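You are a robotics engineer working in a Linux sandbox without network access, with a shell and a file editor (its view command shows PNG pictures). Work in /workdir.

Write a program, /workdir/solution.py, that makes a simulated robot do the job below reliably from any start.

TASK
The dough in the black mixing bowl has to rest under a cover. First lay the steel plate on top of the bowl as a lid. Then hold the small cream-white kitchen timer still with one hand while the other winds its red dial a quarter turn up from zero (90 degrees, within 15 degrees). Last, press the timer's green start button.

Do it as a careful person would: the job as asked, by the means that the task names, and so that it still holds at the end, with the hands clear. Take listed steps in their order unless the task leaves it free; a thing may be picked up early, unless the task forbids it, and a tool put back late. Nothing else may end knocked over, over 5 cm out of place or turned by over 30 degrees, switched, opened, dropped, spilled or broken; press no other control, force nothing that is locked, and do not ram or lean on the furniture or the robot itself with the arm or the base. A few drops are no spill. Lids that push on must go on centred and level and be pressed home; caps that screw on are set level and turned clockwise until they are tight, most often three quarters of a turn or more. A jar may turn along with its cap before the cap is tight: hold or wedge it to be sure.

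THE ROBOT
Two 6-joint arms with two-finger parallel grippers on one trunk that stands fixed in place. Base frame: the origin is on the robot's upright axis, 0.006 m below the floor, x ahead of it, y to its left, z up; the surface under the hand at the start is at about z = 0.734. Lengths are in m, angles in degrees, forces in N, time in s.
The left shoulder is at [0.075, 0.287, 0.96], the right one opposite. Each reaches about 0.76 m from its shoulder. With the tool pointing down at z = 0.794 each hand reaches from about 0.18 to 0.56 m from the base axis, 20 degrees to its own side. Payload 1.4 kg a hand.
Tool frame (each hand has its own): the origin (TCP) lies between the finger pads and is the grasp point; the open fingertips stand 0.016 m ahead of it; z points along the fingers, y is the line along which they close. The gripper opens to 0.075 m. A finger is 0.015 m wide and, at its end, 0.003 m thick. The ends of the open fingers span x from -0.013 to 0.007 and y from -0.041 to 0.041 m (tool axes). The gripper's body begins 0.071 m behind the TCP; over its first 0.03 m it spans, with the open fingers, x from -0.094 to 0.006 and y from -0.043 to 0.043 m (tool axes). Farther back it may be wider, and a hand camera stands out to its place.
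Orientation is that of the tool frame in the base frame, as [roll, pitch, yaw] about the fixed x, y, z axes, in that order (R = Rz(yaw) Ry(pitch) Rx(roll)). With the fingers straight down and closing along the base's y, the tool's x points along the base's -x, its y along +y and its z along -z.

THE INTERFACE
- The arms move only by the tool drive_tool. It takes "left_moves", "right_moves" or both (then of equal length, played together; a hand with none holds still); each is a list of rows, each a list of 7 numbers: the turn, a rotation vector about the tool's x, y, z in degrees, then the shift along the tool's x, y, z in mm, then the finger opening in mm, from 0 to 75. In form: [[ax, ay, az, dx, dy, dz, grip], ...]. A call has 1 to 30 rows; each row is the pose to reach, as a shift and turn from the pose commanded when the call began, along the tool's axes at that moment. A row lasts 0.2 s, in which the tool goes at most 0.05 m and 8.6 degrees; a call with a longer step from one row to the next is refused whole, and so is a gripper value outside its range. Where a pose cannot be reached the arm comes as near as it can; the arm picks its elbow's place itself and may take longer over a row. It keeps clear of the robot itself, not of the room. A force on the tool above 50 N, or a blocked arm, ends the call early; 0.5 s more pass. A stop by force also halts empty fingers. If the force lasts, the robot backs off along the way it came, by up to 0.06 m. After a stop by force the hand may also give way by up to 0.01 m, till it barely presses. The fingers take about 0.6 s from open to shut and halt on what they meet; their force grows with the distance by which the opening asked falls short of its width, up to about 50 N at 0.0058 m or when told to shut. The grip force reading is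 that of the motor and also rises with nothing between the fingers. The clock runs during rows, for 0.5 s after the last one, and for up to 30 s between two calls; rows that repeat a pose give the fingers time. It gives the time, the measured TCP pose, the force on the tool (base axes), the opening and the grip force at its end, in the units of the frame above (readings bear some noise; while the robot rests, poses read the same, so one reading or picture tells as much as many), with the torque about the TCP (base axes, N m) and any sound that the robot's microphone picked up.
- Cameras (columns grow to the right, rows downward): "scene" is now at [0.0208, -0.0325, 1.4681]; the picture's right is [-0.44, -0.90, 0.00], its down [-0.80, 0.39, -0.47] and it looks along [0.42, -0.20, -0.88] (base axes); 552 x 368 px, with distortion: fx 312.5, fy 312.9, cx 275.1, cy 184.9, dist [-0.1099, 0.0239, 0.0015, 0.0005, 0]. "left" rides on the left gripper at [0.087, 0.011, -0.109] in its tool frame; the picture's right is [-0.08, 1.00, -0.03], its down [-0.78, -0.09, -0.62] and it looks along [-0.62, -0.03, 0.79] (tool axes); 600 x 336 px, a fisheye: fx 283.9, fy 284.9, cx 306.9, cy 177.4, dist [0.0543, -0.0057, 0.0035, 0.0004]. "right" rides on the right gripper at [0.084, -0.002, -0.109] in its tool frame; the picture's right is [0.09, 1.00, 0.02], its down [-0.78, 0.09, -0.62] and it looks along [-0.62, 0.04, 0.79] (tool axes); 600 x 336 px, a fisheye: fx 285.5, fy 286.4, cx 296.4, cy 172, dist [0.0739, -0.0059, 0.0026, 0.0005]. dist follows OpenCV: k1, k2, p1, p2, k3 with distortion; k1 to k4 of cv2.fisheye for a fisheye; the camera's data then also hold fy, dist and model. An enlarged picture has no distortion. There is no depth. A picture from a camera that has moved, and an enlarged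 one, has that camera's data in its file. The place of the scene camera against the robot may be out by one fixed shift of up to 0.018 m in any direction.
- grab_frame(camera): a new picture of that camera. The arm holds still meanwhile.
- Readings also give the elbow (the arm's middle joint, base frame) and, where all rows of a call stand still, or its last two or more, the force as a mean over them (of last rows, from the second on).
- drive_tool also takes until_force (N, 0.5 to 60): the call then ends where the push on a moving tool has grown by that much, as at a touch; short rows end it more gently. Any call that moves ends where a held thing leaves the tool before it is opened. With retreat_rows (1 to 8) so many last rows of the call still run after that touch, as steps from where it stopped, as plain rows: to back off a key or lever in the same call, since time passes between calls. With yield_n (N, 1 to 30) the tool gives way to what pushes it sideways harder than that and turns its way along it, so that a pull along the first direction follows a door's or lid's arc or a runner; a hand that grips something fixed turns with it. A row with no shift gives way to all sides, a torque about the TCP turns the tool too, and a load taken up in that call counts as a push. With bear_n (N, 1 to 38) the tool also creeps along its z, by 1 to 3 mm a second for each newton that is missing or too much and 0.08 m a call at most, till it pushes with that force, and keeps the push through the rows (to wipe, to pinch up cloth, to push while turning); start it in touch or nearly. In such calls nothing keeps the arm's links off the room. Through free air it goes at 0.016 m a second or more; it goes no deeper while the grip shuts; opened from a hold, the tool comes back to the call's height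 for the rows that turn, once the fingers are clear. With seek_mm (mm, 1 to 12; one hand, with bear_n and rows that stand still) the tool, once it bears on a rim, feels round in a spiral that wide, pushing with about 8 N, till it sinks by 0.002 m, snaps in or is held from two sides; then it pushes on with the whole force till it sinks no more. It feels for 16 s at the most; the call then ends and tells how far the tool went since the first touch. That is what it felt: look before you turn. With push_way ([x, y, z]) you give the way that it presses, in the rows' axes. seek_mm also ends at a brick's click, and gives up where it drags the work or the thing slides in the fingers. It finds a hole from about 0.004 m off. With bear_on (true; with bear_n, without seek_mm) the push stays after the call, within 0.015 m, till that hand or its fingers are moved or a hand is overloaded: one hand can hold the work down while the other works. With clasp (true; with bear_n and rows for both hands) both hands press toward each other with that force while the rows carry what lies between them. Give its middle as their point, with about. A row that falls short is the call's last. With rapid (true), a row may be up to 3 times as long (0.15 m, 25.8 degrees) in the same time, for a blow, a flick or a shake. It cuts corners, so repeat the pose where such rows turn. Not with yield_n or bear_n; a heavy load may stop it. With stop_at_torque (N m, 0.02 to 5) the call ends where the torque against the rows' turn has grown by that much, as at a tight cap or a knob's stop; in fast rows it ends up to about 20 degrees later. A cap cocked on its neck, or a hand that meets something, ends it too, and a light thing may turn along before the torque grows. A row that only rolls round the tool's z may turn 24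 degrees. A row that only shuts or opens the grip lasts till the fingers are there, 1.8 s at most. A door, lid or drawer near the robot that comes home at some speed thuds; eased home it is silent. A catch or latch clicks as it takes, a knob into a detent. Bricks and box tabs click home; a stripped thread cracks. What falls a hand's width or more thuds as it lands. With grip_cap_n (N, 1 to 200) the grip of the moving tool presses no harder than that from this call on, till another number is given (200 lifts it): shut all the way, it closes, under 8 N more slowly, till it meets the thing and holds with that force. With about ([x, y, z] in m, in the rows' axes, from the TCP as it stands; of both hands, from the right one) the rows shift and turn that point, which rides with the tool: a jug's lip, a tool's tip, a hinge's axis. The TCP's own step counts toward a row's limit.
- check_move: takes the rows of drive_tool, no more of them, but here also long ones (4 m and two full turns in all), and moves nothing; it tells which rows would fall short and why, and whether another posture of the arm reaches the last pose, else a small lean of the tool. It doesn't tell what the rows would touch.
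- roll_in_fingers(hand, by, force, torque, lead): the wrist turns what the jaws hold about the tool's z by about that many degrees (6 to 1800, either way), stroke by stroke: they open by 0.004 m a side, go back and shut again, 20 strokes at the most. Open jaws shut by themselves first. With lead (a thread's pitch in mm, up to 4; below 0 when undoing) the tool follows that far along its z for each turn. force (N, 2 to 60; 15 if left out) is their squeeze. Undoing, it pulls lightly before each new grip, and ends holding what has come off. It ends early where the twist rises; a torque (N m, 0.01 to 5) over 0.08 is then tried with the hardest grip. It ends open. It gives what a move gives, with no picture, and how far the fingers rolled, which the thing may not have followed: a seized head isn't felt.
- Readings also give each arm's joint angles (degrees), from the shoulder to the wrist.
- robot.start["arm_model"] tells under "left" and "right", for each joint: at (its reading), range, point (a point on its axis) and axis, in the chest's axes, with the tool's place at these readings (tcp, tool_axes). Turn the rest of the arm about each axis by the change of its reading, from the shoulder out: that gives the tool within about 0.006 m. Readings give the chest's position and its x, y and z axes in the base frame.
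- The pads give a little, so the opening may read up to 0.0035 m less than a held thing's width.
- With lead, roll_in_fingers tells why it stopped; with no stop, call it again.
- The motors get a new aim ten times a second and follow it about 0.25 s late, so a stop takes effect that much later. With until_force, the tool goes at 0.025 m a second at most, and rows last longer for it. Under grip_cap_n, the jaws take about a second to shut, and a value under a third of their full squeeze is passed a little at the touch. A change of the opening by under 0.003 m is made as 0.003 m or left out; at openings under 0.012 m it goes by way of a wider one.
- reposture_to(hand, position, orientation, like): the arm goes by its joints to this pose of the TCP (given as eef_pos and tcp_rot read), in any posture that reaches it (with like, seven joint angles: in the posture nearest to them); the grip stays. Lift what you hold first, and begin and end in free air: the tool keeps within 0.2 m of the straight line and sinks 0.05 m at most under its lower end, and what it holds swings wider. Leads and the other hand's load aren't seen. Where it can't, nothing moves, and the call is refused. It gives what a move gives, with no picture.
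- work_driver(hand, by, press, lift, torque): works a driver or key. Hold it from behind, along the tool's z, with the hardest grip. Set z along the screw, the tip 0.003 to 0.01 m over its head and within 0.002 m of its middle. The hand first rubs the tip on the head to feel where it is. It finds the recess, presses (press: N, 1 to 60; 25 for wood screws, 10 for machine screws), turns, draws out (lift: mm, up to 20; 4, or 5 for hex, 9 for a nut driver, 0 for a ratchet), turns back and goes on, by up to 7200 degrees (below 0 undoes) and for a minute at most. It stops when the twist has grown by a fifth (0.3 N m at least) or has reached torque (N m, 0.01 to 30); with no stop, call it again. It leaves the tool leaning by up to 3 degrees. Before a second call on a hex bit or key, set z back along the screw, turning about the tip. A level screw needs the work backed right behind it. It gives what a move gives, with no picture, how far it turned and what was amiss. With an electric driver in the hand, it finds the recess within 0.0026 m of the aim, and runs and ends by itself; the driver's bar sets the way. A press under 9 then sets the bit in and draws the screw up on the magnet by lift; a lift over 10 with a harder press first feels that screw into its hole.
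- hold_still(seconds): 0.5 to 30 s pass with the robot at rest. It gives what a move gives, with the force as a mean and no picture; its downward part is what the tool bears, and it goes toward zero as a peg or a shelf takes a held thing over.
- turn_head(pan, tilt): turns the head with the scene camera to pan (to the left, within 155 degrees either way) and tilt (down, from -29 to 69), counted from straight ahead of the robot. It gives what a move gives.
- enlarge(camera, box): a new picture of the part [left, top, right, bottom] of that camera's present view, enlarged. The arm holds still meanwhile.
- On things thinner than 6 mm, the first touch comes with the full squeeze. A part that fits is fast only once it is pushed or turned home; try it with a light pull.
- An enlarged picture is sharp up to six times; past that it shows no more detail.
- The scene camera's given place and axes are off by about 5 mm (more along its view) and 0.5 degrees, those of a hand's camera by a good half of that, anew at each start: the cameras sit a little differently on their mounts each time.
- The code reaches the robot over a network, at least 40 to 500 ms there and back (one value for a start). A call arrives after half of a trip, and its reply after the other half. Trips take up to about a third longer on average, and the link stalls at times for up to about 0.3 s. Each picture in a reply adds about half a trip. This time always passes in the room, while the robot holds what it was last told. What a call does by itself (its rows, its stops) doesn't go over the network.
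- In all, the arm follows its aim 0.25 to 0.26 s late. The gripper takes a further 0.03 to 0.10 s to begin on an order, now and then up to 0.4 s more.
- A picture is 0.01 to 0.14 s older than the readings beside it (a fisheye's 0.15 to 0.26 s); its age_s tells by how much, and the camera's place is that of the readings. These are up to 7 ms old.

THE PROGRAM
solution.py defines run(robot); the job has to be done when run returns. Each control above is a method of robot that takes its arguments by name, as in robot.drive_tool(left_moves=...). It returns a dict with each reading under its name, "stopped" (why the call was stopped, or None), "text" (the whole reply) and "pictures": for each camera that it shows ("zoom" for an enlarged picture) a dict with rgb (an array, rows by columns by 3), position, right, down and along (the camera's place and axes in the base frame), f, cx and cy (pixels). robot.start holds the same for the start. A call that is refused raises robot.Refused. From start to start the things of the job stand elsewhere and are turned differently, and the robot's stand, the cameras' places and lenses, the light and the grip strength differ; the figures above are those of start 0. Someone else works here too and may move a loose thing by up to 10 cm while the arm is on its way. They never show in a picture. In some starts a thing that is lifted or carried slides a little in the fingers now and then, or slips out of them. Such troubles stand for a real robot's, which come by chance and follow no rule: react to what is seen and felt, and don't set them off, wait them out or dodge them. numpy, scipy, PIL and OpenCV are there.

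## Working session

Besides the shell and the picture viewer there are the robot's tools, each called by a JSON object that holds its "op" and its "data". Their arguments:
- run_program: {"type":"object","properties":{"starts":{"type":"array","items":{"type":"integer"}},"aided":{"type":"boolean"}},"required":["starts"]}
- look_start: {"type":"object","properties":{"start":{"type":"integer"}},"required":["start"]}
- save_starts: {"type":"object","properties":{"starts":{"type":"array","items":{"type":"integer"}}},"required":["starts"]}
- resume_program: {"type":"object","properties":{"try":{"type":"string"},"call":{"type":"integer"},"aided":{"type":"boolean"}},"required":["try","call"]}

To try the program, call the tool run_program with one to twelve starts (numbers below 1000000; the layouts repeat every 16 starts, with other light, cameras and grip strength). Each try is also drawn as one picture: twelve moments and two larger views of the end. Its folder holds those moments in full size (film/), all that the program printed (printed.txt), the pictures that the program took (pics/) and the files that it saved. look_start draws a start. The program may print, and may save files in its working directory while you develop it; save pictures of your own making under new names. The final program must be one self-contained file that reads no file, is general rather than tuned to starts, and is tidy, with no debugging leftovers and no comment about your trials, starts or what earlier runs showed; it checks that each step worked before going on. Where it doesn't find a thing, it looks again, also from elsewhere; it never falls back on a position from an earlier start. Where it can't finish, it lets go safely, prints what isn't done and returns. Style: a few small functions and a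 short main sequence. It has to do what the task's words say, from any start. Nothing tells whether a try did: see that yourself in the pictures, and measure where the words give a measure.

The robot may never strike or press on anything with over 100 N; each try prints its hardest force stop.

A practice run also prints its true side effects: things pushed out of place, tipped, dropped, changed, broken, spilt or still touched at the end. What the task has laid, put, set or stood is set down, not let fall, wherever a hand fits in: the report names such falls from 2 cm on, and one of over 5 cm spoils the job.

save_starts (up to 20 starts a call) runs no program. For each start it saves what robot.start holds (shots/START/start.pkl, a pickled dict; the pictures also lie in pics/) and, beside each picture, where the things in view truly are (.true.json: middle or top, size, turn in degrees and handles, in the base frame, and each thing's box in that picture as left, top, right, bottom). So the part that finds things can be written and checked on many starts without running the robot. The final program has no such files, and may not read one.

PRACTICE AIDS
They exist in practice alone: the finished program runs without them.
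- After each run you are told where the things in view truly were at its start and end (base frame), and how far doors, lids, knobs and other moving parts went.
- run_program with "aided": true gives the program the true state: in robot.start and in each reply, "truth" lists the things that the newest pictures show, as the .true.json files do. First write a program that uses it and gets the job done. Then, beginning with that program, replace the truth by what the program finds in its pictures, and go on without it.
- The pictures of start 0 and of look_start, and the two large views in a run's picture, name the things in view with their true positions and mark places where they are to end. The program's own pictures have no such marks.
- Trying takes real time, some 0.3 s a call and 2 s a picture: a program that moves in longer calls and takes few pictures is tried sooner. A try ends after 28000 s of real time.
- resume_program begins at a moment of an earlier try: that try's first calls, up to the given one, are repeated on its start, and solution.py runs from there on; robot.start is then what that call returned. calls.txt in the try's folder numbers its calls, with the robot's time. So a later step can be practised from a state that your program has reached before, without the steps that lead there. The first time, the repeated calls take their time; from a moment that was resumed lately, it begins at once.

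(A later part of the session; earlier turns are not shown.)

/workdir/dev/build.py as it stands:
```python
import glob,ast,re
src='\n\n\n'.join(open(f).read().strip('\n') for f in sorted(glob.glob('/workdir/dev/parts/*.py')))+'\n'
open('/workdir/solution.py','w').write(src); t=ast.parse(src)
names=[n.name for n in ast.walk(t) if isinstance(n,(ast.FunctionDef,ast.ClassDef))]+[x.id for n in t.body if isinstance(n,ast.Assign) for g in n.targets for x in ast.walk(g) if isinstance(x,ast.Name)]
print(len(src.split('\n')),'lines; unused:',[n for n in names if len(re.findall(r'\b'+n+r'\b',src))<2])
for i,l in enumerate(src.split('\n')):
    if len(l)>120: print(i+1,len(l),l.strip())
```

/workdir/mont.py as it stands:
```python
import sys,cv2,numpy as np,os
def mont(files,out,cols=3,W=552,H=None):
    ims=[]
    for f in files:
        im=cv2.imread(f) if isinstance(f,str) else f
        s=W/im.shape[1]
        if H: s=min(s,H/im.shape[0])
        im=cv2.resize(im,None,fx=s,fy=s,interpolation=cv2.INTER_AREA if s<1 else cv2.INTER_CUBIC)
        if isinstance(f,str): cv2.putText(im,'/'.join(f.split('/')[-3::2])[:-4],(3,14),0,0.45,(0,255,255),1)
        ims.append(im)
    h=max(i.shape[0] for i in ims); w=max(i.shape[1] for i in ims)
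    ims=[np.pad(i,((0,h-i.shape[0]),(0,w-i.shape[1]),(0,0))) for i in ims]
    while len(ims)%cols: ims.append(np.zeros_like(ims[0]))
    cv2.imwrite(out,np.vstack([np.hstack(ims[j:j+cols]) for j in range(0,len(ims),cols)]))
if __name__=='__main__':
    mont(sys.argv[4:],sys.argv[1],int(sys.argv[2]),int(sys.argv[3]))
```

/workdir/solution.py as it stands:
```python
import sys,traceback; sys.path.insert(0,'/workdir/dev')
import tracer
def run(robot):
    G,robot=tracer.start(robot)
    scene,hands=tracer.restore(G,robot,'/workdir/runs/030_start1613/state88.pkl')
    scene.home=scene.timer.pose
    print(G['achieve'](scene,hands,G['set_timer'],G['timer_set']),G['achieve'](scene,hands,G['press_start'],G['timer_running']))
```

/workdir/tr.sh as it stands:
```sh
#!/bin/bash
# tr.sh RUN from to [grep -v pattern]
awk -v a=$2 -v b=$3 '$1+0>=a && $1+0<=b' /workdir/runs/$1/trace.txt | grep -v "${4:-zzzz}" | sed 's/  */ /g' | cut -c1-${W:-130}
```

{"op": "resume_program", "data": {"try": "025_start1613", "call": 183, "aided": true}}

```text
start 1613: the program ran to its end; ended at 425 s after 227 calls; force stops 1, the hardest at 50 N; side effects: none; picture: runs/031_start1613/film.png
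truly, at the start (base frame, m): steel plate middle [0.4, -0.172, 0.734], turned 136.0 degrees; mixing bowl middle [0.667, 0.028, 0.771], turned -85.0 degrees; kitchen timer middle [0.355, 0.177, 0.734], turned 113.0 degrees; timer dial middle [0.377, 0.17, 0.753], turned to 0.0 degrees (shut 0.0, open 180.0); timer start button middle [0.363, 0.206, 0.748], slid to -0.0 (shut 0.0, open 0.002); onion dough middle [0.664, 0.036, 0.755]
truly, at the end (base frame, m): steel plate middle [0.666, 0.027, 0.825], turned 177.0 degrees; mixing bowl middle [0.666, 0.029, 0.771], turned -85.0 degrees; kitchen timer middle [0.36, 0.163, 0.734], turned 112.0 degrees; timer dial middle [0.382, 0.155, 0.753], turned to 90.0 degrees (shut 0.0, open 180.0); timer start button middle [0.368, 0.192, 0.748], slid to -0.0 (shut 0.0, open 0.002)
truly, parts that move: timer dial turns from 0 (shut) to 180 (open) degrees: 0 at the start, 0 to 90.1 on the way, 90 at the end; timer start button slides from 0 (shut) to 2 (open) mm: -0 at the start, -0 to 2 on the way, -0 at the end; bamboo mat strip turns from -100 (shut) to 100 (open) degrees: -0 at the start, -0 to -0 on the way, -0 at the end; bamboo mat strip turns from -10 (shut) to 270 (open) degrees: -0.2 at the start, -0.2 to -0.2 on the way, -0.2 at the end; bamboo mat strip turns from -100 (shut) to 100 (open) degrees: -0 at the start, -0 to -0 on the way, -0 at the end; bamboo mat strip turns from -100 (shut) to 100 (open) degrees: 0.2 at the start, 0.2 to 0.2 on the way, 0.2 at the end; bamboo mat strip turns from -100 (shut) to 100 (open) degrees: 0 at the start, 0 to 0 on the way, 0 at the end; bamboo mat strip turns from -100 (shut) to 100 (open) degrees: 0 at the start, 0 to 0 on the way, 0 at the end
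True True
```

```bash
cd /workdir && N=$(grep -m1 'passed its limit' runs/031_start1613/trace.txt | cut -d' ' -f1); W=150 ./tr.sh 031_start1613 $((N-34)) $((N+6))
```

```text
0 restore l [ 59.7 520.6 1017. ] F [ 0.2 -0.2 -2.3] w 59.7 {'stops so far': '1, the hardest at 50 N'} 
0 restore r [ 61.4 -520.6 1015.5] F [-0.2 -3.9 -0.6] w 0.0 {'stops so far': '1, the hardest at 50 N'} 
2 fit 15 q 0.71 k 1.02 d [ 8.3 4. -16.3] [ 0. 0. -0.6] tilt 0.0
2 dial 0
2 survey plate [690.7 27.6 830. ] 105.2 bowl [683.5 29.8 811.5] 86.9 timer [393.6 164.7 741. ] 84.8 wound 0 tilt 0.9
2 == timer_set False
2 plan 0.68 right 45 az 75 lean 30 az -70 lean 35 [ 6.6 39. 118. 13.6 -33.9 -16.7]
3 swing l [324.3 270.5 913.1] F [0.4 0.5 2.6] w 59.7 {'stops so far': '1, the hardest at 50 N'} 
4 fingers l [323.5 269.7 912.4] F [-0.5 0.1 1.5] w 74.7 {'stops so far': '1, the hardest at 50 N'} 
5 fit 16 q 0.56 k 1.00 d [-18.5 -14.1 -7.9] [-0.4 1. -1.9] tilt 1.0
5 fit 16 q 0.56 k 1.00 d [ 6.2 -3.8 -7.3] [-0.6 1. -2.1] tilt 1.2
5 dial 1
5 learn left [5.1 8.6 8.6] [ 0.6 -1. 2.1]
6 reach l [378.8 238.1 806. ] F [-6.7 -0.7 2.9] w 59.7 {'stops so far': '1, the hardest at 50 N'} 
```

```bash
cd /workdir && python3 dev/build.py && cmp solution.py dev/v1.py && cp solution.py dev/final_032.py
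```

```text
1018 lines; unused: ['run']
solution.py dev/v1.py differ: byte 19524, line 434
```

{"op": "run_program", "data": {"starts": [3200,3201,3202,3203,3204,3205,3206,3207,3209,3213,3214,3215]}}

```text
start 3200: the program ran to its end; ended at 282 s after 268 calls; force stops 0; side effects: none; picture: runs/032_start3200/film.png
truly, at the start (base frame, m): steel plate middle [0.43, -0.235, 0.746], turned -153.0 degrees; mixing bowl middle [0.69, -0.083, 0.783], turned -95.0 degrees; kitchen timer middle [0.546, 0.033, 0.745], turned -10.0 degrees; timer dial middle [0.529, 0.019, 0.765], turned to 0.0 degrees (shut 0.0, open 180.0); timer start button middle [0.566, 0.012, 0.759], slid to -0.0 (shut 0.0, open 0.002); bamboo mat strip middle [0.574, -0.381, 0.738], turned to -0.1 degrees (shut -10.0, open 270.0); bamboo mat strip middle [0.574, -0.381, 0.735], turned to -0.0 degrees (shut -100.0, open 100.0); bamboo mat strip middle [0.61, -0.395, 0.738], turned to 0.2 degrees (shut -100.0, open 100.0); bamboo mat strip middle [0.696, 0.0, 0.735], turned to 0.0 degrees (shut -100.0, open 100.0); bamboo mat strip middle [0.699, 0.002, 0.738], turned to -0.2 degrees (shut -10.0, open 270.0); onion dough middle [0.689, -0.075, 0.767]
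truly, at the end (base frame, m): steel plate middle [0.689, -0.079, 0.838], turned -174.0 degrees; mixing bowl middle [0.689, -0.085, 0.783], turned -97.0 degrees; kitchen timer middle [0.559, 0.118, 0.745], turned -9.0 degrees; timer dial middle [0.543, 0.104, 0.765], turned to 90.0 degrees (shut 0.0, open 180.0); timer start button middle [0.579, 0.098, 0.759], slid to -0.0 (shut 0.0, open 0.002)
truly, parts that move: timer dial turns from 0 (shut) to 180 (open) degrees: 0 at the start, 0 to 90.3 on the way, 90 at the end; timer start button slides from 0 (shut) to 2 (open) mm: -0 at the start, -0 to 1.3 on the way, -0 at the end; bamboo mat strip turns from -10 (shut) to 270 (open) degrees: -0.1 at the start, -0.1 to -0.1 on the way, -0.1 at the end; bamboo mat strip turns from -100 (shut) to 100 (open) degrees: -0 at the start, -0 to -0 on the way, -0 at the end; bamboo mat strip turns from -100 (shut) to 100 (open) degrees: 0.2 at the start, 0.2 to 0.2 on the way, 0.2 at the end; bamboo mat strip turns from -100 (shut) to 100 (open) degrees: 0 at the start, 0 to 0.1 on the way, -0 at the end; bamboo mat strip turns from -10 (shut) to 270 (open) degrees: -0.2 at the start, -0.2 to -0.1 on the way, -0.2 at the end; bamboo mat strip turns from -100 (shut) to 100 (open) degrees: -0.1 at the start, -0.1 to -0.1 on the way, -0.1 at the end
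the left hand met nothing where it should have touched
Done.

start 3201: the program ran to its end; ended at 280 s after 257 calls; force stops 0; side effects: none; picture: runs/032_start3201/film.png
truly, at the start (base frame, m): steel plate middle [0.358, -0.128, 0.741], turned -82.0 degrees; mixing bowl middle [0.69, -0.018, 0.779], turned -90.0 degrees; kitchen timer middle [0.522, 0.144, 0.74], turned -6.0 degrees; timer dial middle [0.505, 0.128, 0.758], turned to 0.0 degrees (shut 0.0, open 180.0); timer start button middle [0.545, 0.122, 0.752], slid to -0.0 (shut 0.0, open 0.002); bamboo mat strip middle [0.53, -0.342, 0.733], turned to -0.1 degrees (shut -10.0, open 270.0); bamboo mat strip middle [0.53, -0.342, 0.731], turned to -0.0 degrees (shut -100.0, open 100.0); small wooden spoon middle [0.629, -0.265, 0.739], turned 33.0 degrees; bamboo mat strip middle [0.561, -0.365, 0.733], turned to 0.2 degrees (shut -100.0, open 100.0); onion dough middle [0.689, -0.01, 0.763]
truly, at the end (base frame, m): steel plate middle [0.693, -0.017, 0.835], turned -137.0 degrees; mixing bowl middle [0.69, -0.018, 0.779], turned -90.0 degrees; kitchen timer middle [0.522, 0.143, 0.74], turned -6.0 degrees; timer dial middle [0.505, 0.127, 0.758], turned to 90.0 degrees (shut 0.0, open 180.0); timer start button middle [0.545, 0.122, 0.752], slid to -0.0 (shut 0.0, open 0.002)
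truly, parts that move: timer dial turns from 0 (shut) to 180 (open) degrees: 0 at the start, 0 to 90.3 on the way, 90 at the end; timer start button slides from 0 (shut) to 2 (open) mm: -0 at the start, -0 to 1.8 on the way, -0 at the end; bamboo mat strip turns from -10 (shut) to 270 (open) degrees: -0.1 at the start, -0.1 to -0.1 on the way, -0.1 at the end; bamboo mat strip turns from -100 (shut) to 100 (open) degrees: -0 at the start, -0 to -0 on the way, -0 at the end; bamboo mat strip turns from -100 (shut) to 100 (open) degrees: 0.2 at the start, 0.2 to 0.2 on the way, 0.2 at the end; bamboo mat strip turns from -100 (shut) to 100 (open) degrees: -0.1 at the start, -0.1 to -0.1 on the way, -0.1 at the end; bamboo mat strip turns from -100 (shut) to 100 (open) degrees: -0.1 at the start, -0.1 to -0.1 on the way, -0.1 at the end; bamboo mat strip turns from -100 (shut) to 100 (open) degrees: 0.1 at the start, 0.1 to 0.1 on the way, 0.1 at the end
Done.

start 3202: the program ran to its end; ended at 339 s after 230 calls; force stops 0; side effects: none; picture: runs/032_start3202/film.png
truly, at the start (base frame, m): steel plate middle [0.366, -0.223, 0.784], turned -97.0 degrees; mixing bowl middle [0.652, 0.068, 0.824], turned -85.0 degrees; kitchen timer middle [0.438, 0.047, 0.784], turned 65.0 degrees; timer dial middle [0.447, 0.027, 0.805], turned to 0.0 degrees (shut 0.0, open 180.0); timer start button middle [0.464, 0.061, 0.799], slid to -0.0 (shut 0.0, open 0.002); onion dough middle [0.65, 0.076, 0.807]; bamboo mat strip middle [0.579, -0.262, 0.776], turned to -0.1 degrees (shut -10.0, open 270.0); bamboo mat strip middle [0.579, -0.262, 0.774], turned to 0.0 degrees (shut -100.0, open 100.0); bamboo mat strip middle [0.644, 0.157, 0.774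], turned to 0.0 degrees (shut -100.0, open 100.0); bamboo mat strip middle [0.647, 0.158, 0.776], turned to -0.1 degrees (shut -10.0, open 270.0)
truly, at the end (base frame, m): steel plate middle [0.65, 0.07, 0.883], turned -70.0 degrees; mixing bowl middle [0.652, 0.068, 0.824], turned -85.0 degrees; kitchen timer middle [0.439, 0.047, 0.784], turned 65.0 degrees; timer dial middle [0.448, 0.026, 0.805], turned to 90.0 degrees (shut 0.0, open 180.0); timer start button middle [0.464, 0.06, 0.799], slid to -0.0 (shut 0.0, open 0.002)
truly, parts that move: timer dial turns from 0 (shut) to 180 (open) degrees: 0 at the start, 0 to 90 on the way, 90 at the end; timer start button slides from 0 (shut) to 2 (open) mm: -0 at the start, -0 to 2.1 on the way, -0 at the end; bamboo mat strip turns from -10 (shut) to 270 (open) degrees: -0.1 at the start, -0.1 to -0.1 on the way, -0.1 at the end; bamboo mat strip turns from -100 (shut) to 100 (open) degrees: 0 at the start, 0 to 0 on the way, 0 at the end; bamboo mat strip turns from -100 (shut) to 100 (open) degrees: 0 at the start, -0.1 to 0 on the way, 0 at the end; bamboo mat strip turns from -10 (shut) to 270 (open) degrees: -0.1 at the start, -0.4 to -0.1 on the way, -0.2 at the end; bamboo mat strip turns from -100 (shut) to 100 (open) degrees: 0.1 at the start, 0.1 to 0.1 on the way, 0.1 at the end; bamboo mat strip turns from -100 (shut) to 100 (open) degrees: 0 at the start, 0 to 0 on the way, 0 at the end
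Done.

start 3203: the program ran to its end; ended at 292 s after 266 calls; force stops 0; side effects: none; picture: runs/032_start3203/film.png
truly, at the start (base frame, m): steel plate middle [0.4, -0.149, 0.827], turned 71.0 degrees; mixing bowl middle [0.746, 0.045, 0.869], turned -91.0 degrees; kitchen timer middle [0.41, 0.148, 0.826], turned 66.0 degrees; timer dial middle [0.42, 0.126, 0.845], turned to 0.0 degrees (shut 0.0, open 180.0); timer start button middle [0.438, 0.164, 0.839], slid to -0.0 (shut 0.0, open 0.002); bamboo mat strip middle [0.585, -0.293, 0.818], turned to -0.1 degrees (shut -10.0, open 270.0); bamboo mat strip middle [0.585, -0.293, 0.816], turned to 0.0 degrees (shut -100.0, open 100.0); bamboo mat strip middle [0.629, -0.293, 0.818], turned to 0.1 degrees (shut -100.0, open 100.0); bamboo mat strip middle [0.629, -0.293, 0.816], turned to -0.0 degrees (shut -100.0, open 100.0); bamboo mat strip middle [0.674, -0.293, 0.818], turned to 0.0 degrees (shut -100.0, open 100.0); bamboo mat middle [0.675, -0.293, 0.816], turned -90.0 degrees; small wooden spoon middle [0.709, -0.287, 0.826], turned 32.0 degrees; bamboo mat strip middle [0.72, -0.292, 0.818], turned to -0.0 degrees (shut -100.0, open 100.0); bamboo mat strip middle [0.72, -0.292, 0.816], turned to 0.0 degrees (shut -100.0, open 100.0); bamboo mat strip middle [0.764, -0.292, 0.818], turned to 0.0 degrees (shut -100.0, open 100.0); bamboo mat strip middle [0.748, 0.138, 0.816], turned to -0.0 degrees (shut -100.0, open 100.0)
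truly, at the end (base frame, m): steel plate middle [0.748, 0.043, 0.93], turned 123.0 degrees; mixing bowl middle [0.747, 0.045, 0.869], turned -91.0 degrees; kitchen timer middle [0.411, 0.148, 0.826], turned 65.0 degrees; timer dial middle [0.421, 0.126, 0.845], turned to 90.0 degrees (shut 0.0, open 180.0); timer start button middle [0.439, 0.164, 0.839], slid to -0.0 (shut 0.0, open 0.002)
truly, parts that move: timer dial turns from 0 (shut) to 180 (open) degrees: 0 at the start, 0 to 90.3 on the way, 90 at the end; timer start button slides from 0 (shut) to 2 (open) mm: -0 at the start, -0 to 1.4 on the way, -0 at the end; bamboo mat strip turns from -10 (shut) to 270 (open) degrees: -0.1 at the start, -0.1 to -0.1 on the way, -0.1 at the end; bamboo mat strip turns from -100 (shut) to 100 (open) degrees: 0 at the start, 0 to 0 on the way, 0 at the end; bamboo mat strip turns from -100 (shut) to 100 (open) degrees: 0.1 at the start, 0.1 to 0.1 on the way, 0.1 at the end; bamboo mat strip turns from -100 (shut) to 100 (open) degrees: -0 at the start, -0 to -0 on the way, -0 at the end; bamboo mat strip turns from -100 (shut) to 100 (open) degrees: 0 at the start, 0 to 0 on the way, 0 at the end; bamboo mat strip turns from -100 (shut) to 100 (open) degrees: -0 at the start, -0 to -0 on the way, -0 at the end
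Done.

start 3204: the program ran to its end; ended at 332 s after 253 calls; force stops 0; side effects: none; picture: runs/032_start3204/film.png
truly, at the start (base frame, m): steel plate middle [0.467, -0.085, 0.719], turned -65.0 degrees; mixing bowl middle [0.69, 0.111, 0.755], turned -84.0 degrees; kitchen timer middle [0.473, 0.16, 0.718], turned 9.0 degrees; timer dial middle [0.461, 0.141, 0.736], turned to 0.0 degrees (shut 0.0, open 180.0); timer start button middle [0.499, 0.145, 0.731], slid to -0.0 (shut 0.0, open 0.002); round rolling board middle [0.712, -0.522, 0.719], turned -92.0 degrees; onion dough middle [0.687, 0.118, 0.74]; bamboo mat strip middle [0.681, 0.192, 0.71], turned to 0.0 degrees (shut -100.0, open 100.0); bamboo mat strip middle [0.683, 0.193, 0.712], turned to -0.2 degrees (shut -10.0, open 270.0); bamboo mat strip middle [0.587, -0.206, 0.712], turned to -0.1 degrees (shut -10.0, open 270.0); bamboo mat strip middle [0.587, -0.206, 0.71], turned to 0.0 degrees (shut -100.0, open 100.0); bamboo mat strip middle [0.704, 0.159, 0.71], turned to -0.0 degrees (shut -100.0, open 100.0); bamboo mat strip middle [0.706, 0.16, 0.712], turned to 0.1 degrees (shut -100.0, open 100.0); bamboo mat strip middle [0.626, -0.209, 0.712], turned to 0.2 degrees (shut -100.0, open 100.0); bamboo mat strip middle [0.728, 0.129, 0.712], turned to 0.0 degrees (shut -100.0, open 100.0); bamboo mat middle [0.728, 0.124, 0.71], turned -84.0 degrees
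truly, at the end (base frame, m): steel plate middle [0.69, 0.107, 0.809], turned -23.0 degrees; mixing bowl middle [0.69, 0.111, 0.755], turned -84.0 degrees; kitchen timer middle [0.48, 0.154, 0.718], turned 9.0 degrees; timer dial middle [0.468, 0.135, 0.736], turned to 90.0 degrees (shut 0.0, open 180.0); timer start button middle [0.506, 0.14, 0.731], slid to -0.0 (shut 0.0, open 0.002)
truly, parts that move: timer dial turns from 0 (shut) to 180 (open) degrees: 0 at the start, 0 to 90.1 on the way, 90 at the end; timer start button slides from 0 (shut) to 2 (open) mm: -0 at the start, -0 to 1.3 on the way, -0 at the end; bamboo mat strip turns from -100 (shut) to 100 (open) degrees: 0 at the start, 0 to 0 on the way, 0 at the end; bamboo mat strip turns from -10 (shut) to 270 (open) degrees: -0.2 at the start, -0.2 to -0.2 on the way, -0.2 at the end; bamboo mat strip turns from -10 (shut) to 270 (open) degrees: -0.1 at the start, -0.1 to -0.1 on the way, -0.1 at the end; bamboo mat strip turns from -100 (shut) to 100 (open) degrees: 0 at the start, 0 to 0 on the way, 0 at the end; bamboo mat strip turns from -100 (shut) to 100 (open) degrees: -0 at the start, -0 to -0 on the way, -0 at the end; bamboo mat strip turns from -100 (shut) to 100 (open) degrees: 0.1 at the start, 0.1 to 0.3 on the way, 0.2 at the end
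Done.

start 3205: the program ran to its end; ended at 305 s after 254 calls; force stops 0; side effects: none; picture: runs/032_start3205/film.png
truly, at the start (base frame, m): steel plate middle [0.395, -0.244, 0.743], turned 100.0 degrees; mixing bowl middle [0.676, -0.08, 0.781], turned -94.0 degrees; kitchen timer middle [0.358, 0.037, 0.742], turned -164.0 degrees; timer dial middle [0.368, 0.058, 0.761], turned to 0.0 degrees (shut 0.0, open 180.0); timer start button middle [0.329, 0.048, 0.756], slid to -0.0 (shut 0.0, open 0.002); bamboo mat strip middle [0.681, 0.005, 0.733], turned to 0.0 degrees (shut -100.0, open 100.0); bamboo mat strip middle [0.684, 0.006, 0.735], turned to -0.2 degrees (shut -10.0, open 270.0); onion dough middle [0.675, -0.072, 0.765]; bamboo mat strip middle [0.51, -0.39, 0.735], turned to -0.1 degrees (shut -10.0, open 270.0); bamboo mat strip middle [0.51, -0.39, 0.733], turned to 0.0 degrees (shut -100.0, open 100.0); bamboo mat strip middle [0.699, -0.033, 0.733], turned to -0.0 degrees (shut -100.0, open 100.0); bamboo mat strip middle [0.702, -0.032, 0.735], turned to 0.1 degrees (shut -100.0, open 100.0)
truly, at the end (base frame, m): steel plate middle [0.685, -0.077, 0.837], turned 98.0 degrees; mixing bowl middle [0.677, -0.08, 0.781], turned -94.0 degrees; kitchen timer middle [0.359, 0.038, 0.743], turned -164.0 degrees; timer dial middle [0.369, 0.06, 0.761], turned to 90.0 degrees (shut 0.0, open 180.0); timer start button middle [0.33, 0.049, 0.756], slid to -0.0 (shut 0.0, open 0.002)
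truly, parts that move: timer dial turns from 0 (shut) to 180 (open) degrees: 0 at the start, 0 to 90.2 on the way, 90 at the end; timer start button slides from 0 (shut) to 2 (open) mm: -0 at the start, -0 to 1.9 on the way, -0 at the end; bamboo mat strip turns from -100 (shut) to 100 (open) degrees: 0 at the start, 0 to 0 on the way, 0 at the end; bamboo mat strip turns from -10 (shut) to 270 (open) degrees: -0.2 at the start, -0.2 to -0.2 on the way, -0.2 at the end; bamboo mat strip turns from -10 (shut) to 270 (open) degrees: -0.1 at the start, -0.1 to -0.1 on the way, -0.1 at the end; bamboo mat strip turns from -100 (shut) to 100 (open) degrees: 0 at the start, 0 to 0 on the way, 0 at the end; bamboo mat strip turns from -100 (shut) to 100 (open) degrees: -0 at the start, -0 to -0 on the way, -0 at the end; bamboo mat strip turns from -100 (shut) to 100 (open) degrees: 0.1 at the start, 0.1 to 0.3 on the way, 0.2 at the end
the plate is not where it was
Done.

start 3206: the program ran to its end; ended at 345 s after 242 calls; force stops 0; side effects: none; picture: runs/032_start3206/film.png
truly, at the start (base frame, m): steel plate middle [0.456, -0.049, 0.801], turned 105.0 degrees; mixing bowl middle [0.688, 0.102, 0.841], turned -85.0 degrees; kitchen timer middle [0.494, 0.169, 0.799], turned -80.0 degrees; timer dial middle [0.473, 0.182, 0.819], turned to 0.0 degrees (shut 0.0, open 180.0); timer start button middle [0.479, 0.14, 0.813], slid to -0.0 (shut 0.0, open 0.002); bamboo mat strip middle [0.678, 0.192, 0.79], turned to 0.0 degrees (shut -100.0, open 100.0); bamboo mat strip middle [0.681, 0.194, 0.792], turned to -0.2 degrees (shut -10.0, open 270.0); bamboo mat strip middle [0.627, -0.28, 0.792], turned to -0.1 degrees (shut -10.0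, open 270.0); bamboo mat strip middle [0.627, -0.28, 0.79], turned to 0.0 degrees (shut -100.0, open 100.0); onion dough middle [0.685, 0.11, 0.824]; bamboo mat strip middle [0.704, 0.155, 0.79], turned to -0.0 degrees (shut -100.0, open 100.0); bamboo mat strip middle [0.707, 0.157, 0.792], turned to 0.1 degrees (shut -100.0, open 100.0)
truly, at the end (base frame, m): steel plate middle [0.695, 0.1, 0.901], turned 120.0 degrees; mixing bowl middle [0.688, 0.102, 0.841], turned -84.0 degrees; kitchen timer middle [0.491, 0.165, 0.799], turned -76.0 degrees; timer dial middle [0.47, 0.177, 0.819], turned to 90.0 degrees (shut 0.0, open 180.0); timer start button middle [0.479, 0.135, 0.813], slid to -0.0 (shut 0.0, open 0.002)
truly, parts that move: timer dial turns from 0 (shut) to 180 (open) degrees: 0 at the start, 0 to 90 on the way, 90 at the end; timer start button slides from 0 (shut) to 2 (open) mm: -0 at the start, -0 to 1 on the way, -0 at the end; bamboo mat strip turns from -100 (shut) to 100 (open) degrees: 0 at the start, -0.1 to 0 on the way, 0 at the end; bamboo mat strip turns from -10 (shut) to 270 (open) degrees: -0.2 at the start, -0.3 to -0.2 on the way, -0.2 at the end; bamboo mat strip turns from -10 (shut) to 270 (open) degrees: -0.1 at the start, -0.1 to -0.1 on the way, -0.1 at the end; bamboo mat strip turns from -100 (shut) to 100 (open) degrees: 0 at the start, 0 to 0 on the way, 0 at the end; bamboo mat strip turns from -100 (shut) to 100 (open) degrees: -0 at the start, -0.1 to -0 on the way, -0 at the end; bamboo mat strip turns from -100 (shut) to 100 (open) degrees: 0.1 at the start, 0.1 to 0.4 on the way, 0.2 at the end
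Done.

start 3207: the program ran to its end; ended at 246 s after 228 calls; force stops 0; side effects: none; picture: runs/032_start3207/film.png
truly, at the start (base frame, m): steel plate middle [0.383, -0.102, 0.726], turned -107.0 degrees; mixing bowl middle [0.694, -0.011, 0.763], turned -92.0 degrees; kitchen timer middle [0.447, 0.17, 0.726], turned 89.0 degrees; timer dial middle [0.462, 0.157, 0.744], turned to 0.0 degrees (shut 0.0, open 180.0); timer start button middle [0.463, 0.191, 0.739], slid to -0.0 (shut 0.0, open 0.002); bamboo mat strip middle [0.516, -0.347, 0.719], turned to -0.1 degrees (shut -10.0, open 270.0); bamboo mat strip middle [0.516, -0.347, 0.716], turned to 0.0 degrees (shut -100.0, open 100.0); onion dough middle [0.692, -0.004, 0.747]; small wooden spoon middle [0.624, -0.254, 0.725], turned -52.0 degrees; bamboo mat strip middle [0.554, -0.348, 0.719], turned to 0.1 degrees (shut -100.0, open 100.0); bamboo mat strip middle [0.594, -0.349, 0.719], turned to -0.0 degrees (shut -100.0, open 100.0); bamboo mat strip middle [0.695, 0.07, 0.716], turned to 0.0 degrees (shut -100.0, open 100.0); bamboo mat strip middle [0.698, 0.071, 0.719], turned to -0.2 degrees (shut -10.0, open 270.0); bamboo mat strip middle [0.714, 0.034, 0.716], turned to -0.0 degrees (shut -100.0, open 100.0); bamboo mat strip middle [0.716, 0.035, 0.719], turned to 0.2 degrees (shut -100.0, open 100.0)
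truly, at the end (base frame, m): steel plate middle [0.697, -0.006, 0.816], turned -150.0 degrees; mixing bowl middle [0.693, -0.012, 0.762], turned -92.0 degrees; kitchen timer middle [0.446, 0.169, 0.726], turned 90.0 degrees; timer dial middle [0.461, 0.156, 0.744], turned to 90.0 degrees (shut 0.0, open 180.0); timer start button middle [0.462, 0.19, 0.739], slid to -0.0 (shut 0.0, open 0.002)
truly, parts that move: timer dial turns from 0 (shut) to 180 (open) degrees: 0 at the start, 0 to 93.4 on the way, 90 at the end; timer start button slides from 0 (shut) to 2 (open) mm: -0 at the start, -0 to 1.6 on the way, -0 at the end; bamboo mat strip turns from -10 (shut) to 270 (open) degrees: -0.1 at the start, -0.1 to -0.1 on the way, -0.1 at the end; bamboo mat strip turns from -100 (shut) to 100 (open) degrees: 0 at the start, 0 to 0 on the way, 0 at the end; bamboo mat strip turns from -100 (shut) to 100 (open) degrees: 0.1 at the start, 0.1 to 0.1 on the way, 0.1 at the end; bamboo mat strip turns from -100 (shut) to 100 (open) degrees: -0 at the start, -0 to -0 on the way, -0 at the end; bamboo mat strip turns from -100 (shut) to 100 (open) degrees: 0 at the start, 0 to 0 on the way, -0 at the end; bamboo mat strip turns from -10 (shut) to 270 (open) degrees: -0.2 at the start, -0.2 to -0.2 on the way, -0.2 at the end
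Done.

start 3209: the program ran to its end; ended at 339 s after 320 calls; force stops 0; side effects: none; picture: runs/032_start3209/film.png
truly, at the start (base frame, m): steel plate middle [0.494, 0.4, 0.797], turned -85.0 degrees; mixing bowl middle [0.559, 0.72, 0.837], turned -44.0 degrees; kitchen timer middle [0.296, 0.536, 0.796], turned -43.0 degrees; timer dial middle [0.272, 0.533, 0.816], turned to 0.0 degrees (shut 0.0, open 180.0); timer start button middle [0.301, 0.505, 0.81], slid to -0.0 (shut 0.0, open 0.002)
truly, at the end (base frame, m): steel plate middle [0.563, 0.722, 0.897], turned -47.0 degrees; mixing bowl middle [0.559, 0.72, 0.837], turned -44.0 degrees; kitchen timer middle [0.218, 0.575, 0.796], turned -43.0 degrees; timer dial middle [0.195, 0.573, 0.816], turned to 90.0 degrees (shut 0.0, open 180.0); timer start button middle [0.224, 0.544, 0.81], slid to -0.0 (shut 0.0, open 0.002)
truly, parts that move: timer dial turns from 0 (shut) to 180 (open) degrees: 0 at the start, 0 to 90.1 on the way, 90 at the end; timer start button slides from 0 (shut) to 2 (open) mm: -0 at the start, -0 to 2 on the way, -0 at the end; bamboo mat strip turns from -10 (shut) to 270 (open) degrees: -0.1 at the start, -0.1 to -0.1 on the way, -0.1 at the end; bamboo mat strip turns from -100 (shut) to 100 (open) degrees: -0 at the start, -0 to -0 on the way, -0 at the end; bamboo mat strip turns from -100 (shut) to 100 (open) degrees: 0 at the start, 0 to 0 on the way, -0 at the end; bamboo mat strip turns from -10 (shut) to 270 (open) degrees: -0.2 at the start, -0.2 to -0.2 on the way, -0.2 at the end; bamboo mat strip turns from -100 (shut) to 100 (open) degrees: -0 at the start, -0 to -0 on the way, -0 at the end; bamboo mat strip turns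 from -100 (shut) to 100 (open) degrees: 0.2 at the start, 0.2 to 0.3 on the way, 0.2 at the end
the timer has been moved
Done.

start 3213: the program ran to its end; ended at 617 s after 459 calls; force stops 0; side effects: none; picture: runs/032_start3213/film.png
truly, at the start (base frame, m): steel plate middle [0.4, -0.172, 0.734], turned 136.0 degrees; mixing bowl middle [0.667, 0.028, 0.771], turned -85.0 degrees; kitchen timer middle [0.356, 0.177, 0.734], turned 113.0 degrees; timer dial middle [0.377, 0.17, 0.753], turned to 0.0 degrees (shut 0.0, open 180.0); timer start button middle [0.363, 0.206, 0.748], slid to -0.0 (shut 0.0, open 0.002); onion dough middle [0.664, 0.036, 0.755]
truly, at the end (base frame, m): steel plate middle [0.668, 0.028, 0.825], turned 177.0 degrees; mixing bowl middle [0.666, 0.028, 0.771], turned -85.0 degrees; kitchen timer middle [0.4, 0.134, 0.734], turned 113.0 degrees; timer dial middle [0.422, 0.127, 0.753], turned to 90.0 degrees (shut 0.0, open 180.0); timer start button middle [0.407, 0.163, 0.748], slid to -0.0 (shut 0.0, open 0.002)
truly, parts that move: timer dial turns from 0 (shut) to 180 (open) degrees: 0 at the start, 0 to 90.1 on the way, 90 at the end; timer start button slides from 0 (shut) to 2 (open) mm: -0 at the start, -0 to 2 on the way, -0 at the end; bamboo mat strip turns from -100 (shut) to 100 (open) degrees: 0 at the start, 0 to 0 on the way, 0 at the end; bamboo mat strip turns from -10 (shut) to 270 (open) degrees: -0.2 at the start, -0.3 to -0.2 on the way, -0.2 at the end; bamboo mat strip turns from -100 (shut) to 100 (open) degrees: -0 at the start, -0.1 to -0 on the way, -0 at the end; bamboo mat strip turns from -100 (shut) to 100 (open) degrees: 0.1 at the start, 0.1 to 0.4 on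 the way, 0.2 at the end; bamboo mat strip turns from -100 (shut) to 100 (open) degrees: 0 at the start, 0 to 0.1 on the way, 0 at the end; bamboo mat strip turns from -10 (shut) to 270 (open) degrees: -0.1 at the start, -0.1 to -0.1 on the way, -0.1 at the end
the timer has been moved
the left arm stopped: stopped in row 4 (left hand): the held thing left the tool; the commanded pose is now the measured one
Done.

start 3214: the program ran to its end; ended at 267 s after 249 calls; force stops 0; side effects: none; picture: runs/032_start3214/film.png
truly, at the start (base frame, m): steel plate middle [0.428, -0.187, 0.818], turned 106.0 degrees; mixing bowl middle [0.789, 0.064, 0.859], turned -94.0 degrees; kitchen timer middle [0.488, 0.122, 0.817], turned 48.0 degrees; timer dial middle [0.491, 0.098, 0.836], turned to 0.0 degrees (shut 0.0, open 180.0); timer start button middle [0.52, 0.128, 0.831], slid to -0.0 (shut 0.0, open 0.002); bamboo mat strip middle [0.584, -0.291, 0.81], turned to -0.1 degrees (shut -10.0, open 270.0); bamboo mat strip middle [0.584, -0.291, 0.807], turned to -0.0 degrees (shut -100.0, open 100.0); bamboo mat strip middle [0.626, -0.285, 0.81], turned to 0.2 degrees (shut -100.0, open 100.0)
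truly, at the end (base frame, m): steel plate middle [0.796, 0.062, 0.919], turned 165.0 degrees; mixing bowl middle [0.789, 0.064, 0.859], turned -93.0 degrees; kitchen timer middle [0.486, 0.123, 0.817], turned 49.0 degrees; timer dial middle [0.489, 0.099, 0.836], turned to 90.0 degrees (shut 0.0, open 180.0); timer start button middle [0.518, 0.13, 0.831], slid to -0.0 (shut 0.0, open 0.002)
truly, parts that move: timer dial turns from 0 (shut) to 180 (open) degrees: 0 at the start, 0 to 90 on the way, 90 at the end; timer start button slides from 0 (shut) to 2 (open) mm: -0 at the start, -0 to 2 on the way, -0 at the end; bamboo mat strip turns from -10 (shut) to 270 (open) degrees: -0.1 at the start, -0.1 to -0.1 on the way, -0.1 at the end; bamboo mat strip turns from -100 (shut) to 100 (open) degrees: -0 at the start, -0 to -0 on the way, -0 at the end; bamboo mat strip turns from -100 (shut) to 100 (open) degrees: 0.2 at the start, 0.2 to 0.2 on the way, 0.2 at the end; bamboo mat strip turns from -100 (shut) to 100 (open) degrees: -0 at the start, -0 to -0 on the way, -0 at the end; bamboo mat strip turns from -100 (shut) to 100 (open) degrees: -0 at the start, -0 to -0 on the way, -0 at the end; bamboo mat strip turns from -100 (shut) to 100 (open) degrees: 0 at the start, 0 to 0 on the way, 0 at the end
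Done.

start 3215: the program ran to its end; ended at 357 s after 264 calls; force stops 0; side effects: none; picture: runs/032_start3215/film.png
truly, at the start (base frame, m): steel plate middle [0.397, -0.173, 0.714], turned 175.0 degrees; mixing bowl middle [0.691, -0.071, 0.75], turned -95.0 degrees; kitchen timer middle [0.426, 0.021, 0.713], turned -128.0 degrees; timer dial middle [0.422, 0.041, 0.731], turned to 0.0 degrees (shut 0.0, open 180.0); timer start button middle [0.4, 0.014, 0.726], slid to -0.0 (shut 0.0, open 0.002); small wooden spoon middle [0.606, -0.267, 0.711], turned -32.0 degrees; bamboo mat strip middle [0.559, -0.426, 0.707], turned to -0.1 degrees (shut -10.0, open 270.0); bamboo mat strip middle [0.559, -0.426, 0.704], turned to -0.0 degrees (shut -100.0, open 100.0); onion dough middle [0.69, -0.063, 0.734]; bamboo mat strip middle [0.598, -0.422, 0.707], turned to 0.2 degrees (shut -100.0, open 100.0); bamboo mat strip middle [0.639, -0.417, 0.707], turned to -0.0 degrees (shut -100.0, open 100.0); bamboo mat strip middle [0.714, -0.027, 0.704], turned to -0.0 degrees (shut -100.0, open 100.0); bamboo mat strip middle [0.697, 0.009, 0.704], turned to 0.0 degrees (shut -100.0, open 100.0); bamboo mat strip middle [0.716, -0.026, 0.707], turned to 0.2 degrees (shut -100.0, open 100.0); bamboo mat strip middle [0.7, 0.01, 0.707], turned to -0.2 degrees (shut -10.0, open 270.0); bamboo mat middle [0.731, -0.065, 0.704], turned -95.0 degrees
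truly, at the end (base frame, m): steel plate middle [0.696, -0.065, 0.803], turned 137.0 degrees; mixing bowl middle [0.691, -0.071, 0.75], turned -95.0 degrees; kitchen timer middle [0.429, 0.024, 0.713], turned -127.0 degrees; timer dial middle [0.425, 0.044, 0.731], turned to 90.0 degrees (shut 0.0, open 180.0); timer start button middle [0.403, 0.017, 0.726], slid to -0.0 (shut 0.0, open 0.002)
truly, parts that move: timer dial turns from 0 (shut) to 180 (open) degrees: 0 at the start, 0 to 90.1 on the way, 90 at the end; timer start button slides from 0 (shut) to 2 (open) mm: -0 at the start, -0 to 1.3 on the way, -0 at the end; bamboo mat strip turns from -10 (shut) to 270 (open) degrees: -0.1 at the start, -0.1 to -0.1 on the way, -0.1 at the end; bamboo mat strip turns from -100 (shut) to 100 (open) degrees: -0 at the start, -0 to -0 on the way, -0 at the end; bamboo mat strip turns from -100 (shut) to 100 (open) degrees: 0.2 at the start, 0.2 to 0.2 on the way, 0.2 at the end; bamboo mat strip turns from -100 (shut) to 100 (open) degrees: -0 at the start, -0 to -0 on the way, -0 at the end; bamboo mat strip turns from -100 (shut) to 100 (open) degrees: -0 at the start, -0 to -0 on the way, -0 at the end; bamboo mat strip turns from -100 (shut) to 100 (open) degrees: 0 at the start, 0 to 0 on the way, -0 at the end
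Done.
```

```bash
cd /workdir && cp solution.py dev/final_032.py && cp solution.py dev/v1.py && cmp solution.py runs/032_start3213/solution.py; grep -v drive_tool runs/032_start3213/calls.txt | awk '{printf "%s:%s ", $1,substr($4,1,4)}'; python3 - <<'E'
from mont import mont
import glob
f=sorted(glob.glob('runs/032_start3213/pics/*.png'))
f=[x for x in f if 'scene' not in x and int(x.split('/')[-1][:3])>75]
print([x.split('/')[-1][:-4] for x in f])
mont(f[:42],'/tmp/m.png',7,270)
E
```

```text
2:repo 4:repo 5:grab 6:turn 7:grab 8:enla 9:enla 10:enla 11:repo 12:grab 14:grab 17:grab 34:enla 38:enla 39:enla 55:enla 66:repo 67:grab 68:enla 69:enla 70:grab 71:enla 72:repo 74:grab 77:grab 86:repo 87:grab 88:enla 89:repo 91:grab 93:grab 96:grab 107:repo 109:grab 110:hold 113:grab 115:grab 151:hold 154:grab 156:grab 159:grab 189:hold 192:grab 195:grab 201:repo 207:repo 208:grab 209:enla 210:repo 212:grab 215:grab 217:grab 230:repo 232:grab 233:hold 235:grab 239:grab 242:grab 272:hold 276:grab 279:grab 307:hold 311:grab 321:repo 334:repo 335:grab 336:enla 337:repo 339:grab 342:grab 345:grab 370:repo 371:grab 372:enla 373:repo 375:grab 378:grab 425:repo 426:grab 427:enla 428:grab 429:enla 430:hold 431:enla 432:hold 433:enla 434:repo 436:grab 439:grab 441:grab 453:repo 454:grab 455:enla 456:hold 457:enla 458:hold 459:enla ['082_zoom', '083_zoom', '085_zoom', '089_right', '092_right', '106_zoom', '109_right', '112_right', '116_right', '131_left', '136_left', '138_left', '182_left', '184_left', '188_left', '224_left', '227_left', '242_zoom', '245_left', '248_left', '250_left', '267_right', '270_right', '274_right', '278_right', '314_right', '317_right', '351_right', '377_zoom', '380_left', '383_left', '386_left', '415_zoom', '418_left', '421_left', '472_zoom', '474_zoom', '476_zoom',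 '478_zoom', '481_left', '484_left', '486_left', '501_zoom', '503_zoom', '505_zoom']
```

View /tmp/m.png

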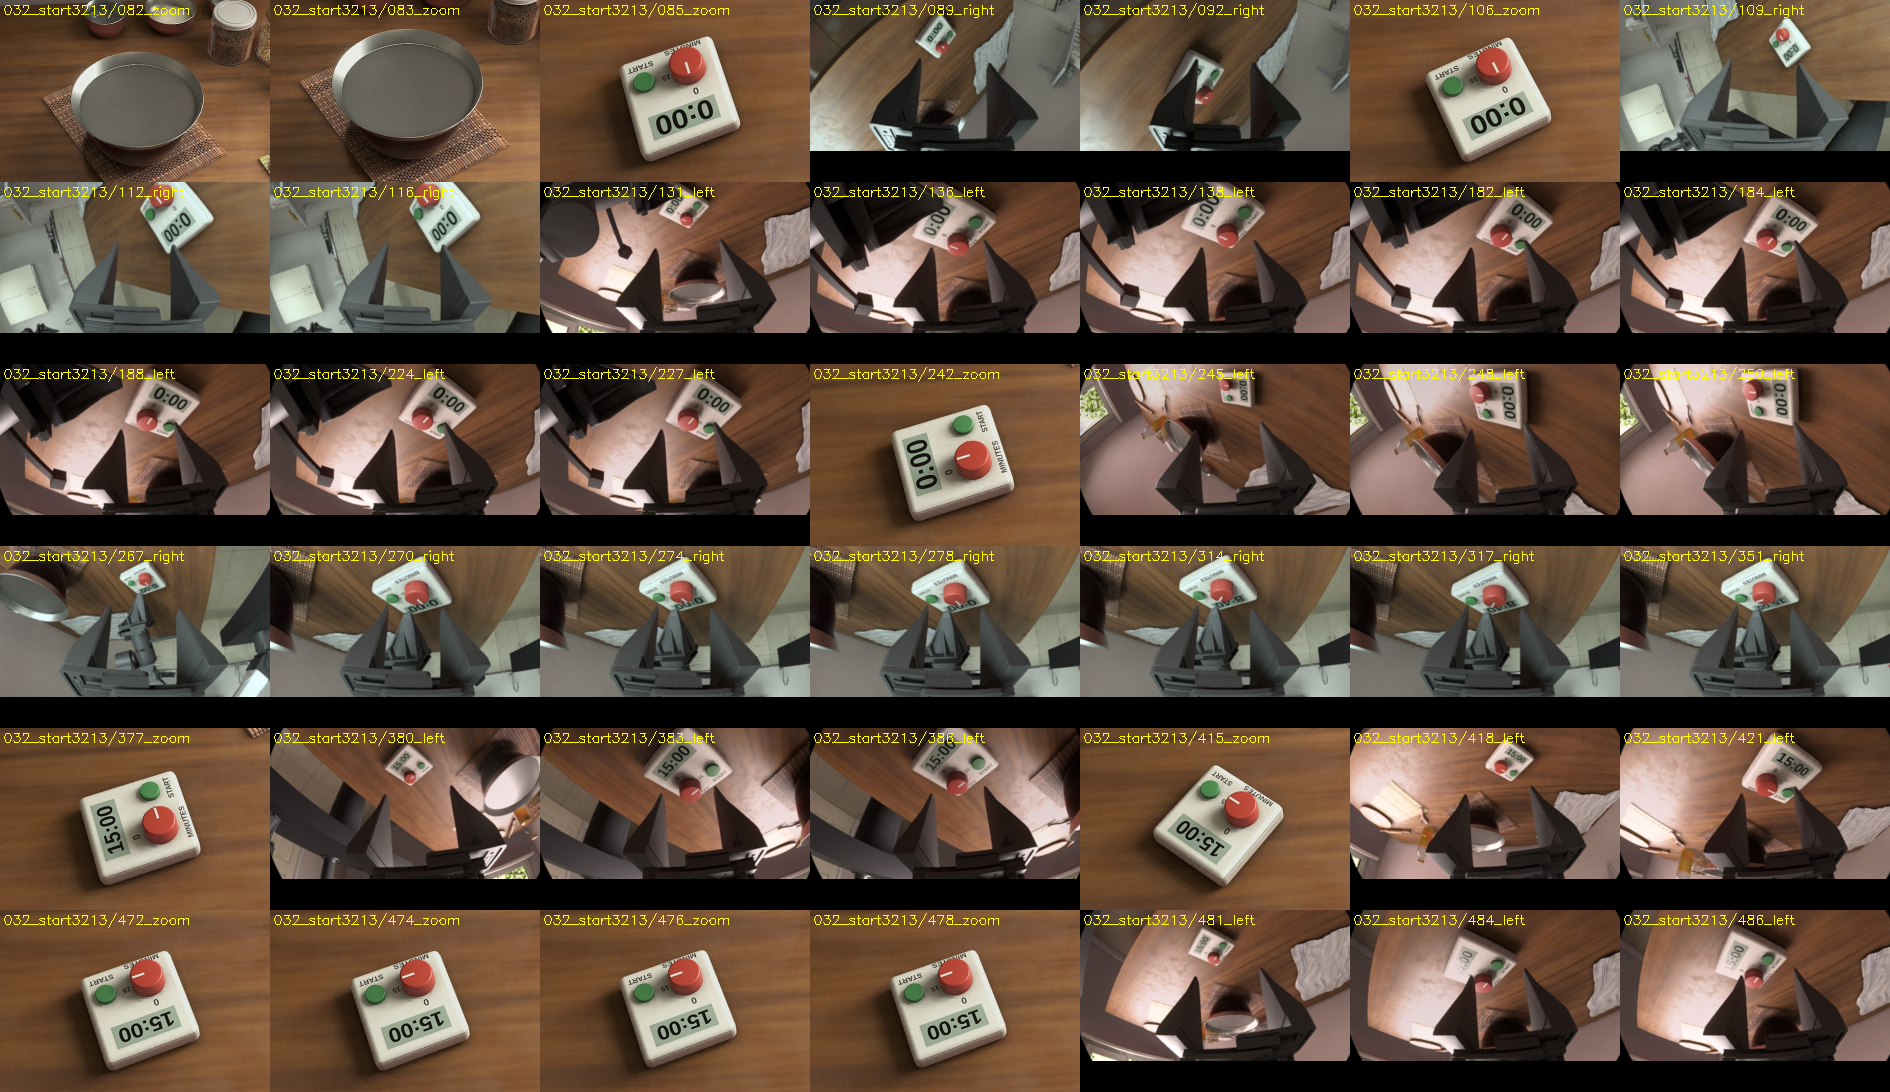

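```bash
cd /workdir && sed -n 96,110p runs/032_start3213/calls.txt | awk '{printf "%s:%s(%.1f) ", $1,substr($4,1,4),$2-p; p=$2}'; cat > solution.py <<'E'
import numpy as np
def show(r):
  for s in 'right','left':
    print(s,{k[len(s)+1:]:r[k] for k in r if k.startswith(s+'_') and k[len(s)+1:] in('eef_pos','tcp_rot','wrist_force','ft_torque','gripper_width','joint angles')}, r.get('stopped'))
def run(robot):
    show(robot.start)
    r=robot.grab_frame(camera='right')
    print([t for t in r['truth'] if 'timer' in str(t.get('name'))][:1])
    robot.enlarge(camera='right',box=[200,60,400,200])
    robot.grab_frame(camera='left')
    robot.grab_frame(camera='scene')
E
```

```text
96:grab(129.7) 97:driv(3.7) 98:driv(1.2) 99:driv(1.1) 100:driv(1.1) 101:driv(1.1) 102:driv(1.0) 103:driv(1.1) 104:driv(1.0) 105:driv(1.1) 106:driv(1.1) 107:repo(2.3) 108:driv(2.1) 109:grab(0.3) 110:hold(2.5) 
```

{"op": "resume_program", "data": {"try": "032_start3213", "call": 115, "aided": true}}

```text
start 3213: the program ran to its end; ended at 165 s after 4 calls; force stops 0; side effects: none; picture: runs/033_start3213/film.png
truly, at the start (base frame, m): steel plate middle [0.4, -0.172, 0.734], turned 136.0 degrees; mixing bowl middle [0.667, 0.028, 0.771], turned -85.0 degrees; kitchen timer middle [0.356, 0.177, 0.734], turned 113.0 degrees; timer dial middle [0.377, 0.17, 0.753], turned to 0.0 degrees (shut 0.0, open 180.0); timer start button middle [0.363, 0.206, 0.748], slid to -0.0 (shut 0.0, open 0.002); onion dough middle [0.664, 0.036, 0.755]
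truly, at the end (base frame, m): steel plate middle [0.668, 0.029, 0.825], turned 178.0 degrees; mixing bowl middle [0.666, 0.028, 0.771], turned -85.0 degrees; kitchen timer middle [0.388, 0.121, 0.734], turned 119.0 degrees; timer dial middle [0.411, 0.116, 0.753], turned to 0.0 degrees (shut 0.0, open 180.0); timer start button middle [0.393, 0.151, 0.748], slid to -0.0 (shut 0.0, open 0.002); bamboo mat strip middle [0.66, 0.11, 0.724], turned to 0.0 degrees (shut -100.0, open 100.0); bamboo mat strip middle [0.662, 0.112, 0.727], turned to -0.2 degrees (shut -10.0, open 270.0); bamboo mat strip middle [0.682, 0.076, 0.724], turned to -0.0 degrees (shut -100.0, open 100.0); bamboo mat strip middle [0.685, 0.078, 0.726], turned to 0.2 degrees (shut -100.0, open 100.0); bamboo mat strip middle [0.706, 0.045, 0.726], turned to 0.0 degrees (shut -100.0, open 100.0); bamboo mat middle [0.706, 0.041, 0.724], turned -85.0 degrees; bamboo mat strip middle [0.728, 0.013, 0.727], turned to 0.0 degrees (shut -100.0, open 100.0); bamboo mat strip middle [0.75, -0.021, 0.727], turned to -0.0 degrees (shut -100.0, open 100.0); bamboo mat strip middle [0.752, -0.029, 0.724], turned to -0.0 degrees (shut -100.0, open 100.0); small wooden spoon middle [0.669, -0.221, 0.731], turned -21.0 degrees
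truly, parts that move: timer dial turns from 0 (shut) to 180 (open) degrees: 0 at the start, 0 to 0 on the way, 0 at the end; timer start button slides from 0 (shut) to 2 (open) mm: -0 at the start, -0 to -0 on the way, -0 at the end; bamboo mat strip turns from -100 (shut) to 100 (open) degrees: 0 at the start, 0 to 0 on the way, 0 at the end; bamboo mat strip turns from -10 (shut) to 270 (open) degrees: -0.2 at the start, -0.2 to -0.2 on the way, -0.2 at the end; bamboo mat strip turns from -100 (shut) to 100 (open) degrees: -0 at the start, -0.1 to -0 on the way, -0 at the end; bamboo mat strip turns from -100 (shut) to 100 (open) degrees: 0.1 at the start, 0.1 to 0.3 on the way, 0.2 at the end; bamboo mat strip turns from -100 (shut) to 100 (open) degrees: 0 at the start, 0 to 0.1 on the way, 0 at the end; bamboo mat strip turns from -10 (shut) to 270 (open) degrees: -0.1 at the start, -0.1 to -0.1 on the way, -0.1 at the end
right {'eef_pos': [0.3349, 0.125, 0.7664], 'tcp_rot': [-122.2, 0.8, -32.7], 'wrist_force': [-0.1, -2.6, 2.8], 'ft_torque': [-0.09, 0.03, 0.02], 'gripper_width': 0.0, 'joint angles': [63.7, 49.2, 0.0, 124.8, -51.7, 95.0, -85.9]} None
left {'eef_pos': [0.4034, 0.1243, 0.7961], 'tcp_rot': [178.7, 8.6, 156.2], 'wrist_force': [-3.7, 1.2, 0.7], 'ft_torque': [-0.04, -0.03, -0.01], 'gripper_width': 0.0598, 'joint angles': [27.5, 36.8, 0.0, 98.3, 36.4, 91.9, 3.7]} None
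[{'name': 'kitchen timer', 'centre': [0.388, 0.121, 0.734], 'size': [0.085, 0.09, 0.022], 'yaw': 119.0, 'tilt': 0, 'foot_top_z': [0.723, 0.745]}]
```

```bash
cd /workdir && cp dev/final_032.py solution.py && python3 - <<'E'
from mont import mont
import glob
f=sorted(glob.glob('runs/033_start3213/pics/*.png'))[:4]
mont(f,'/tmp/m.png',2,680)
E
```

```text
(no output)
```

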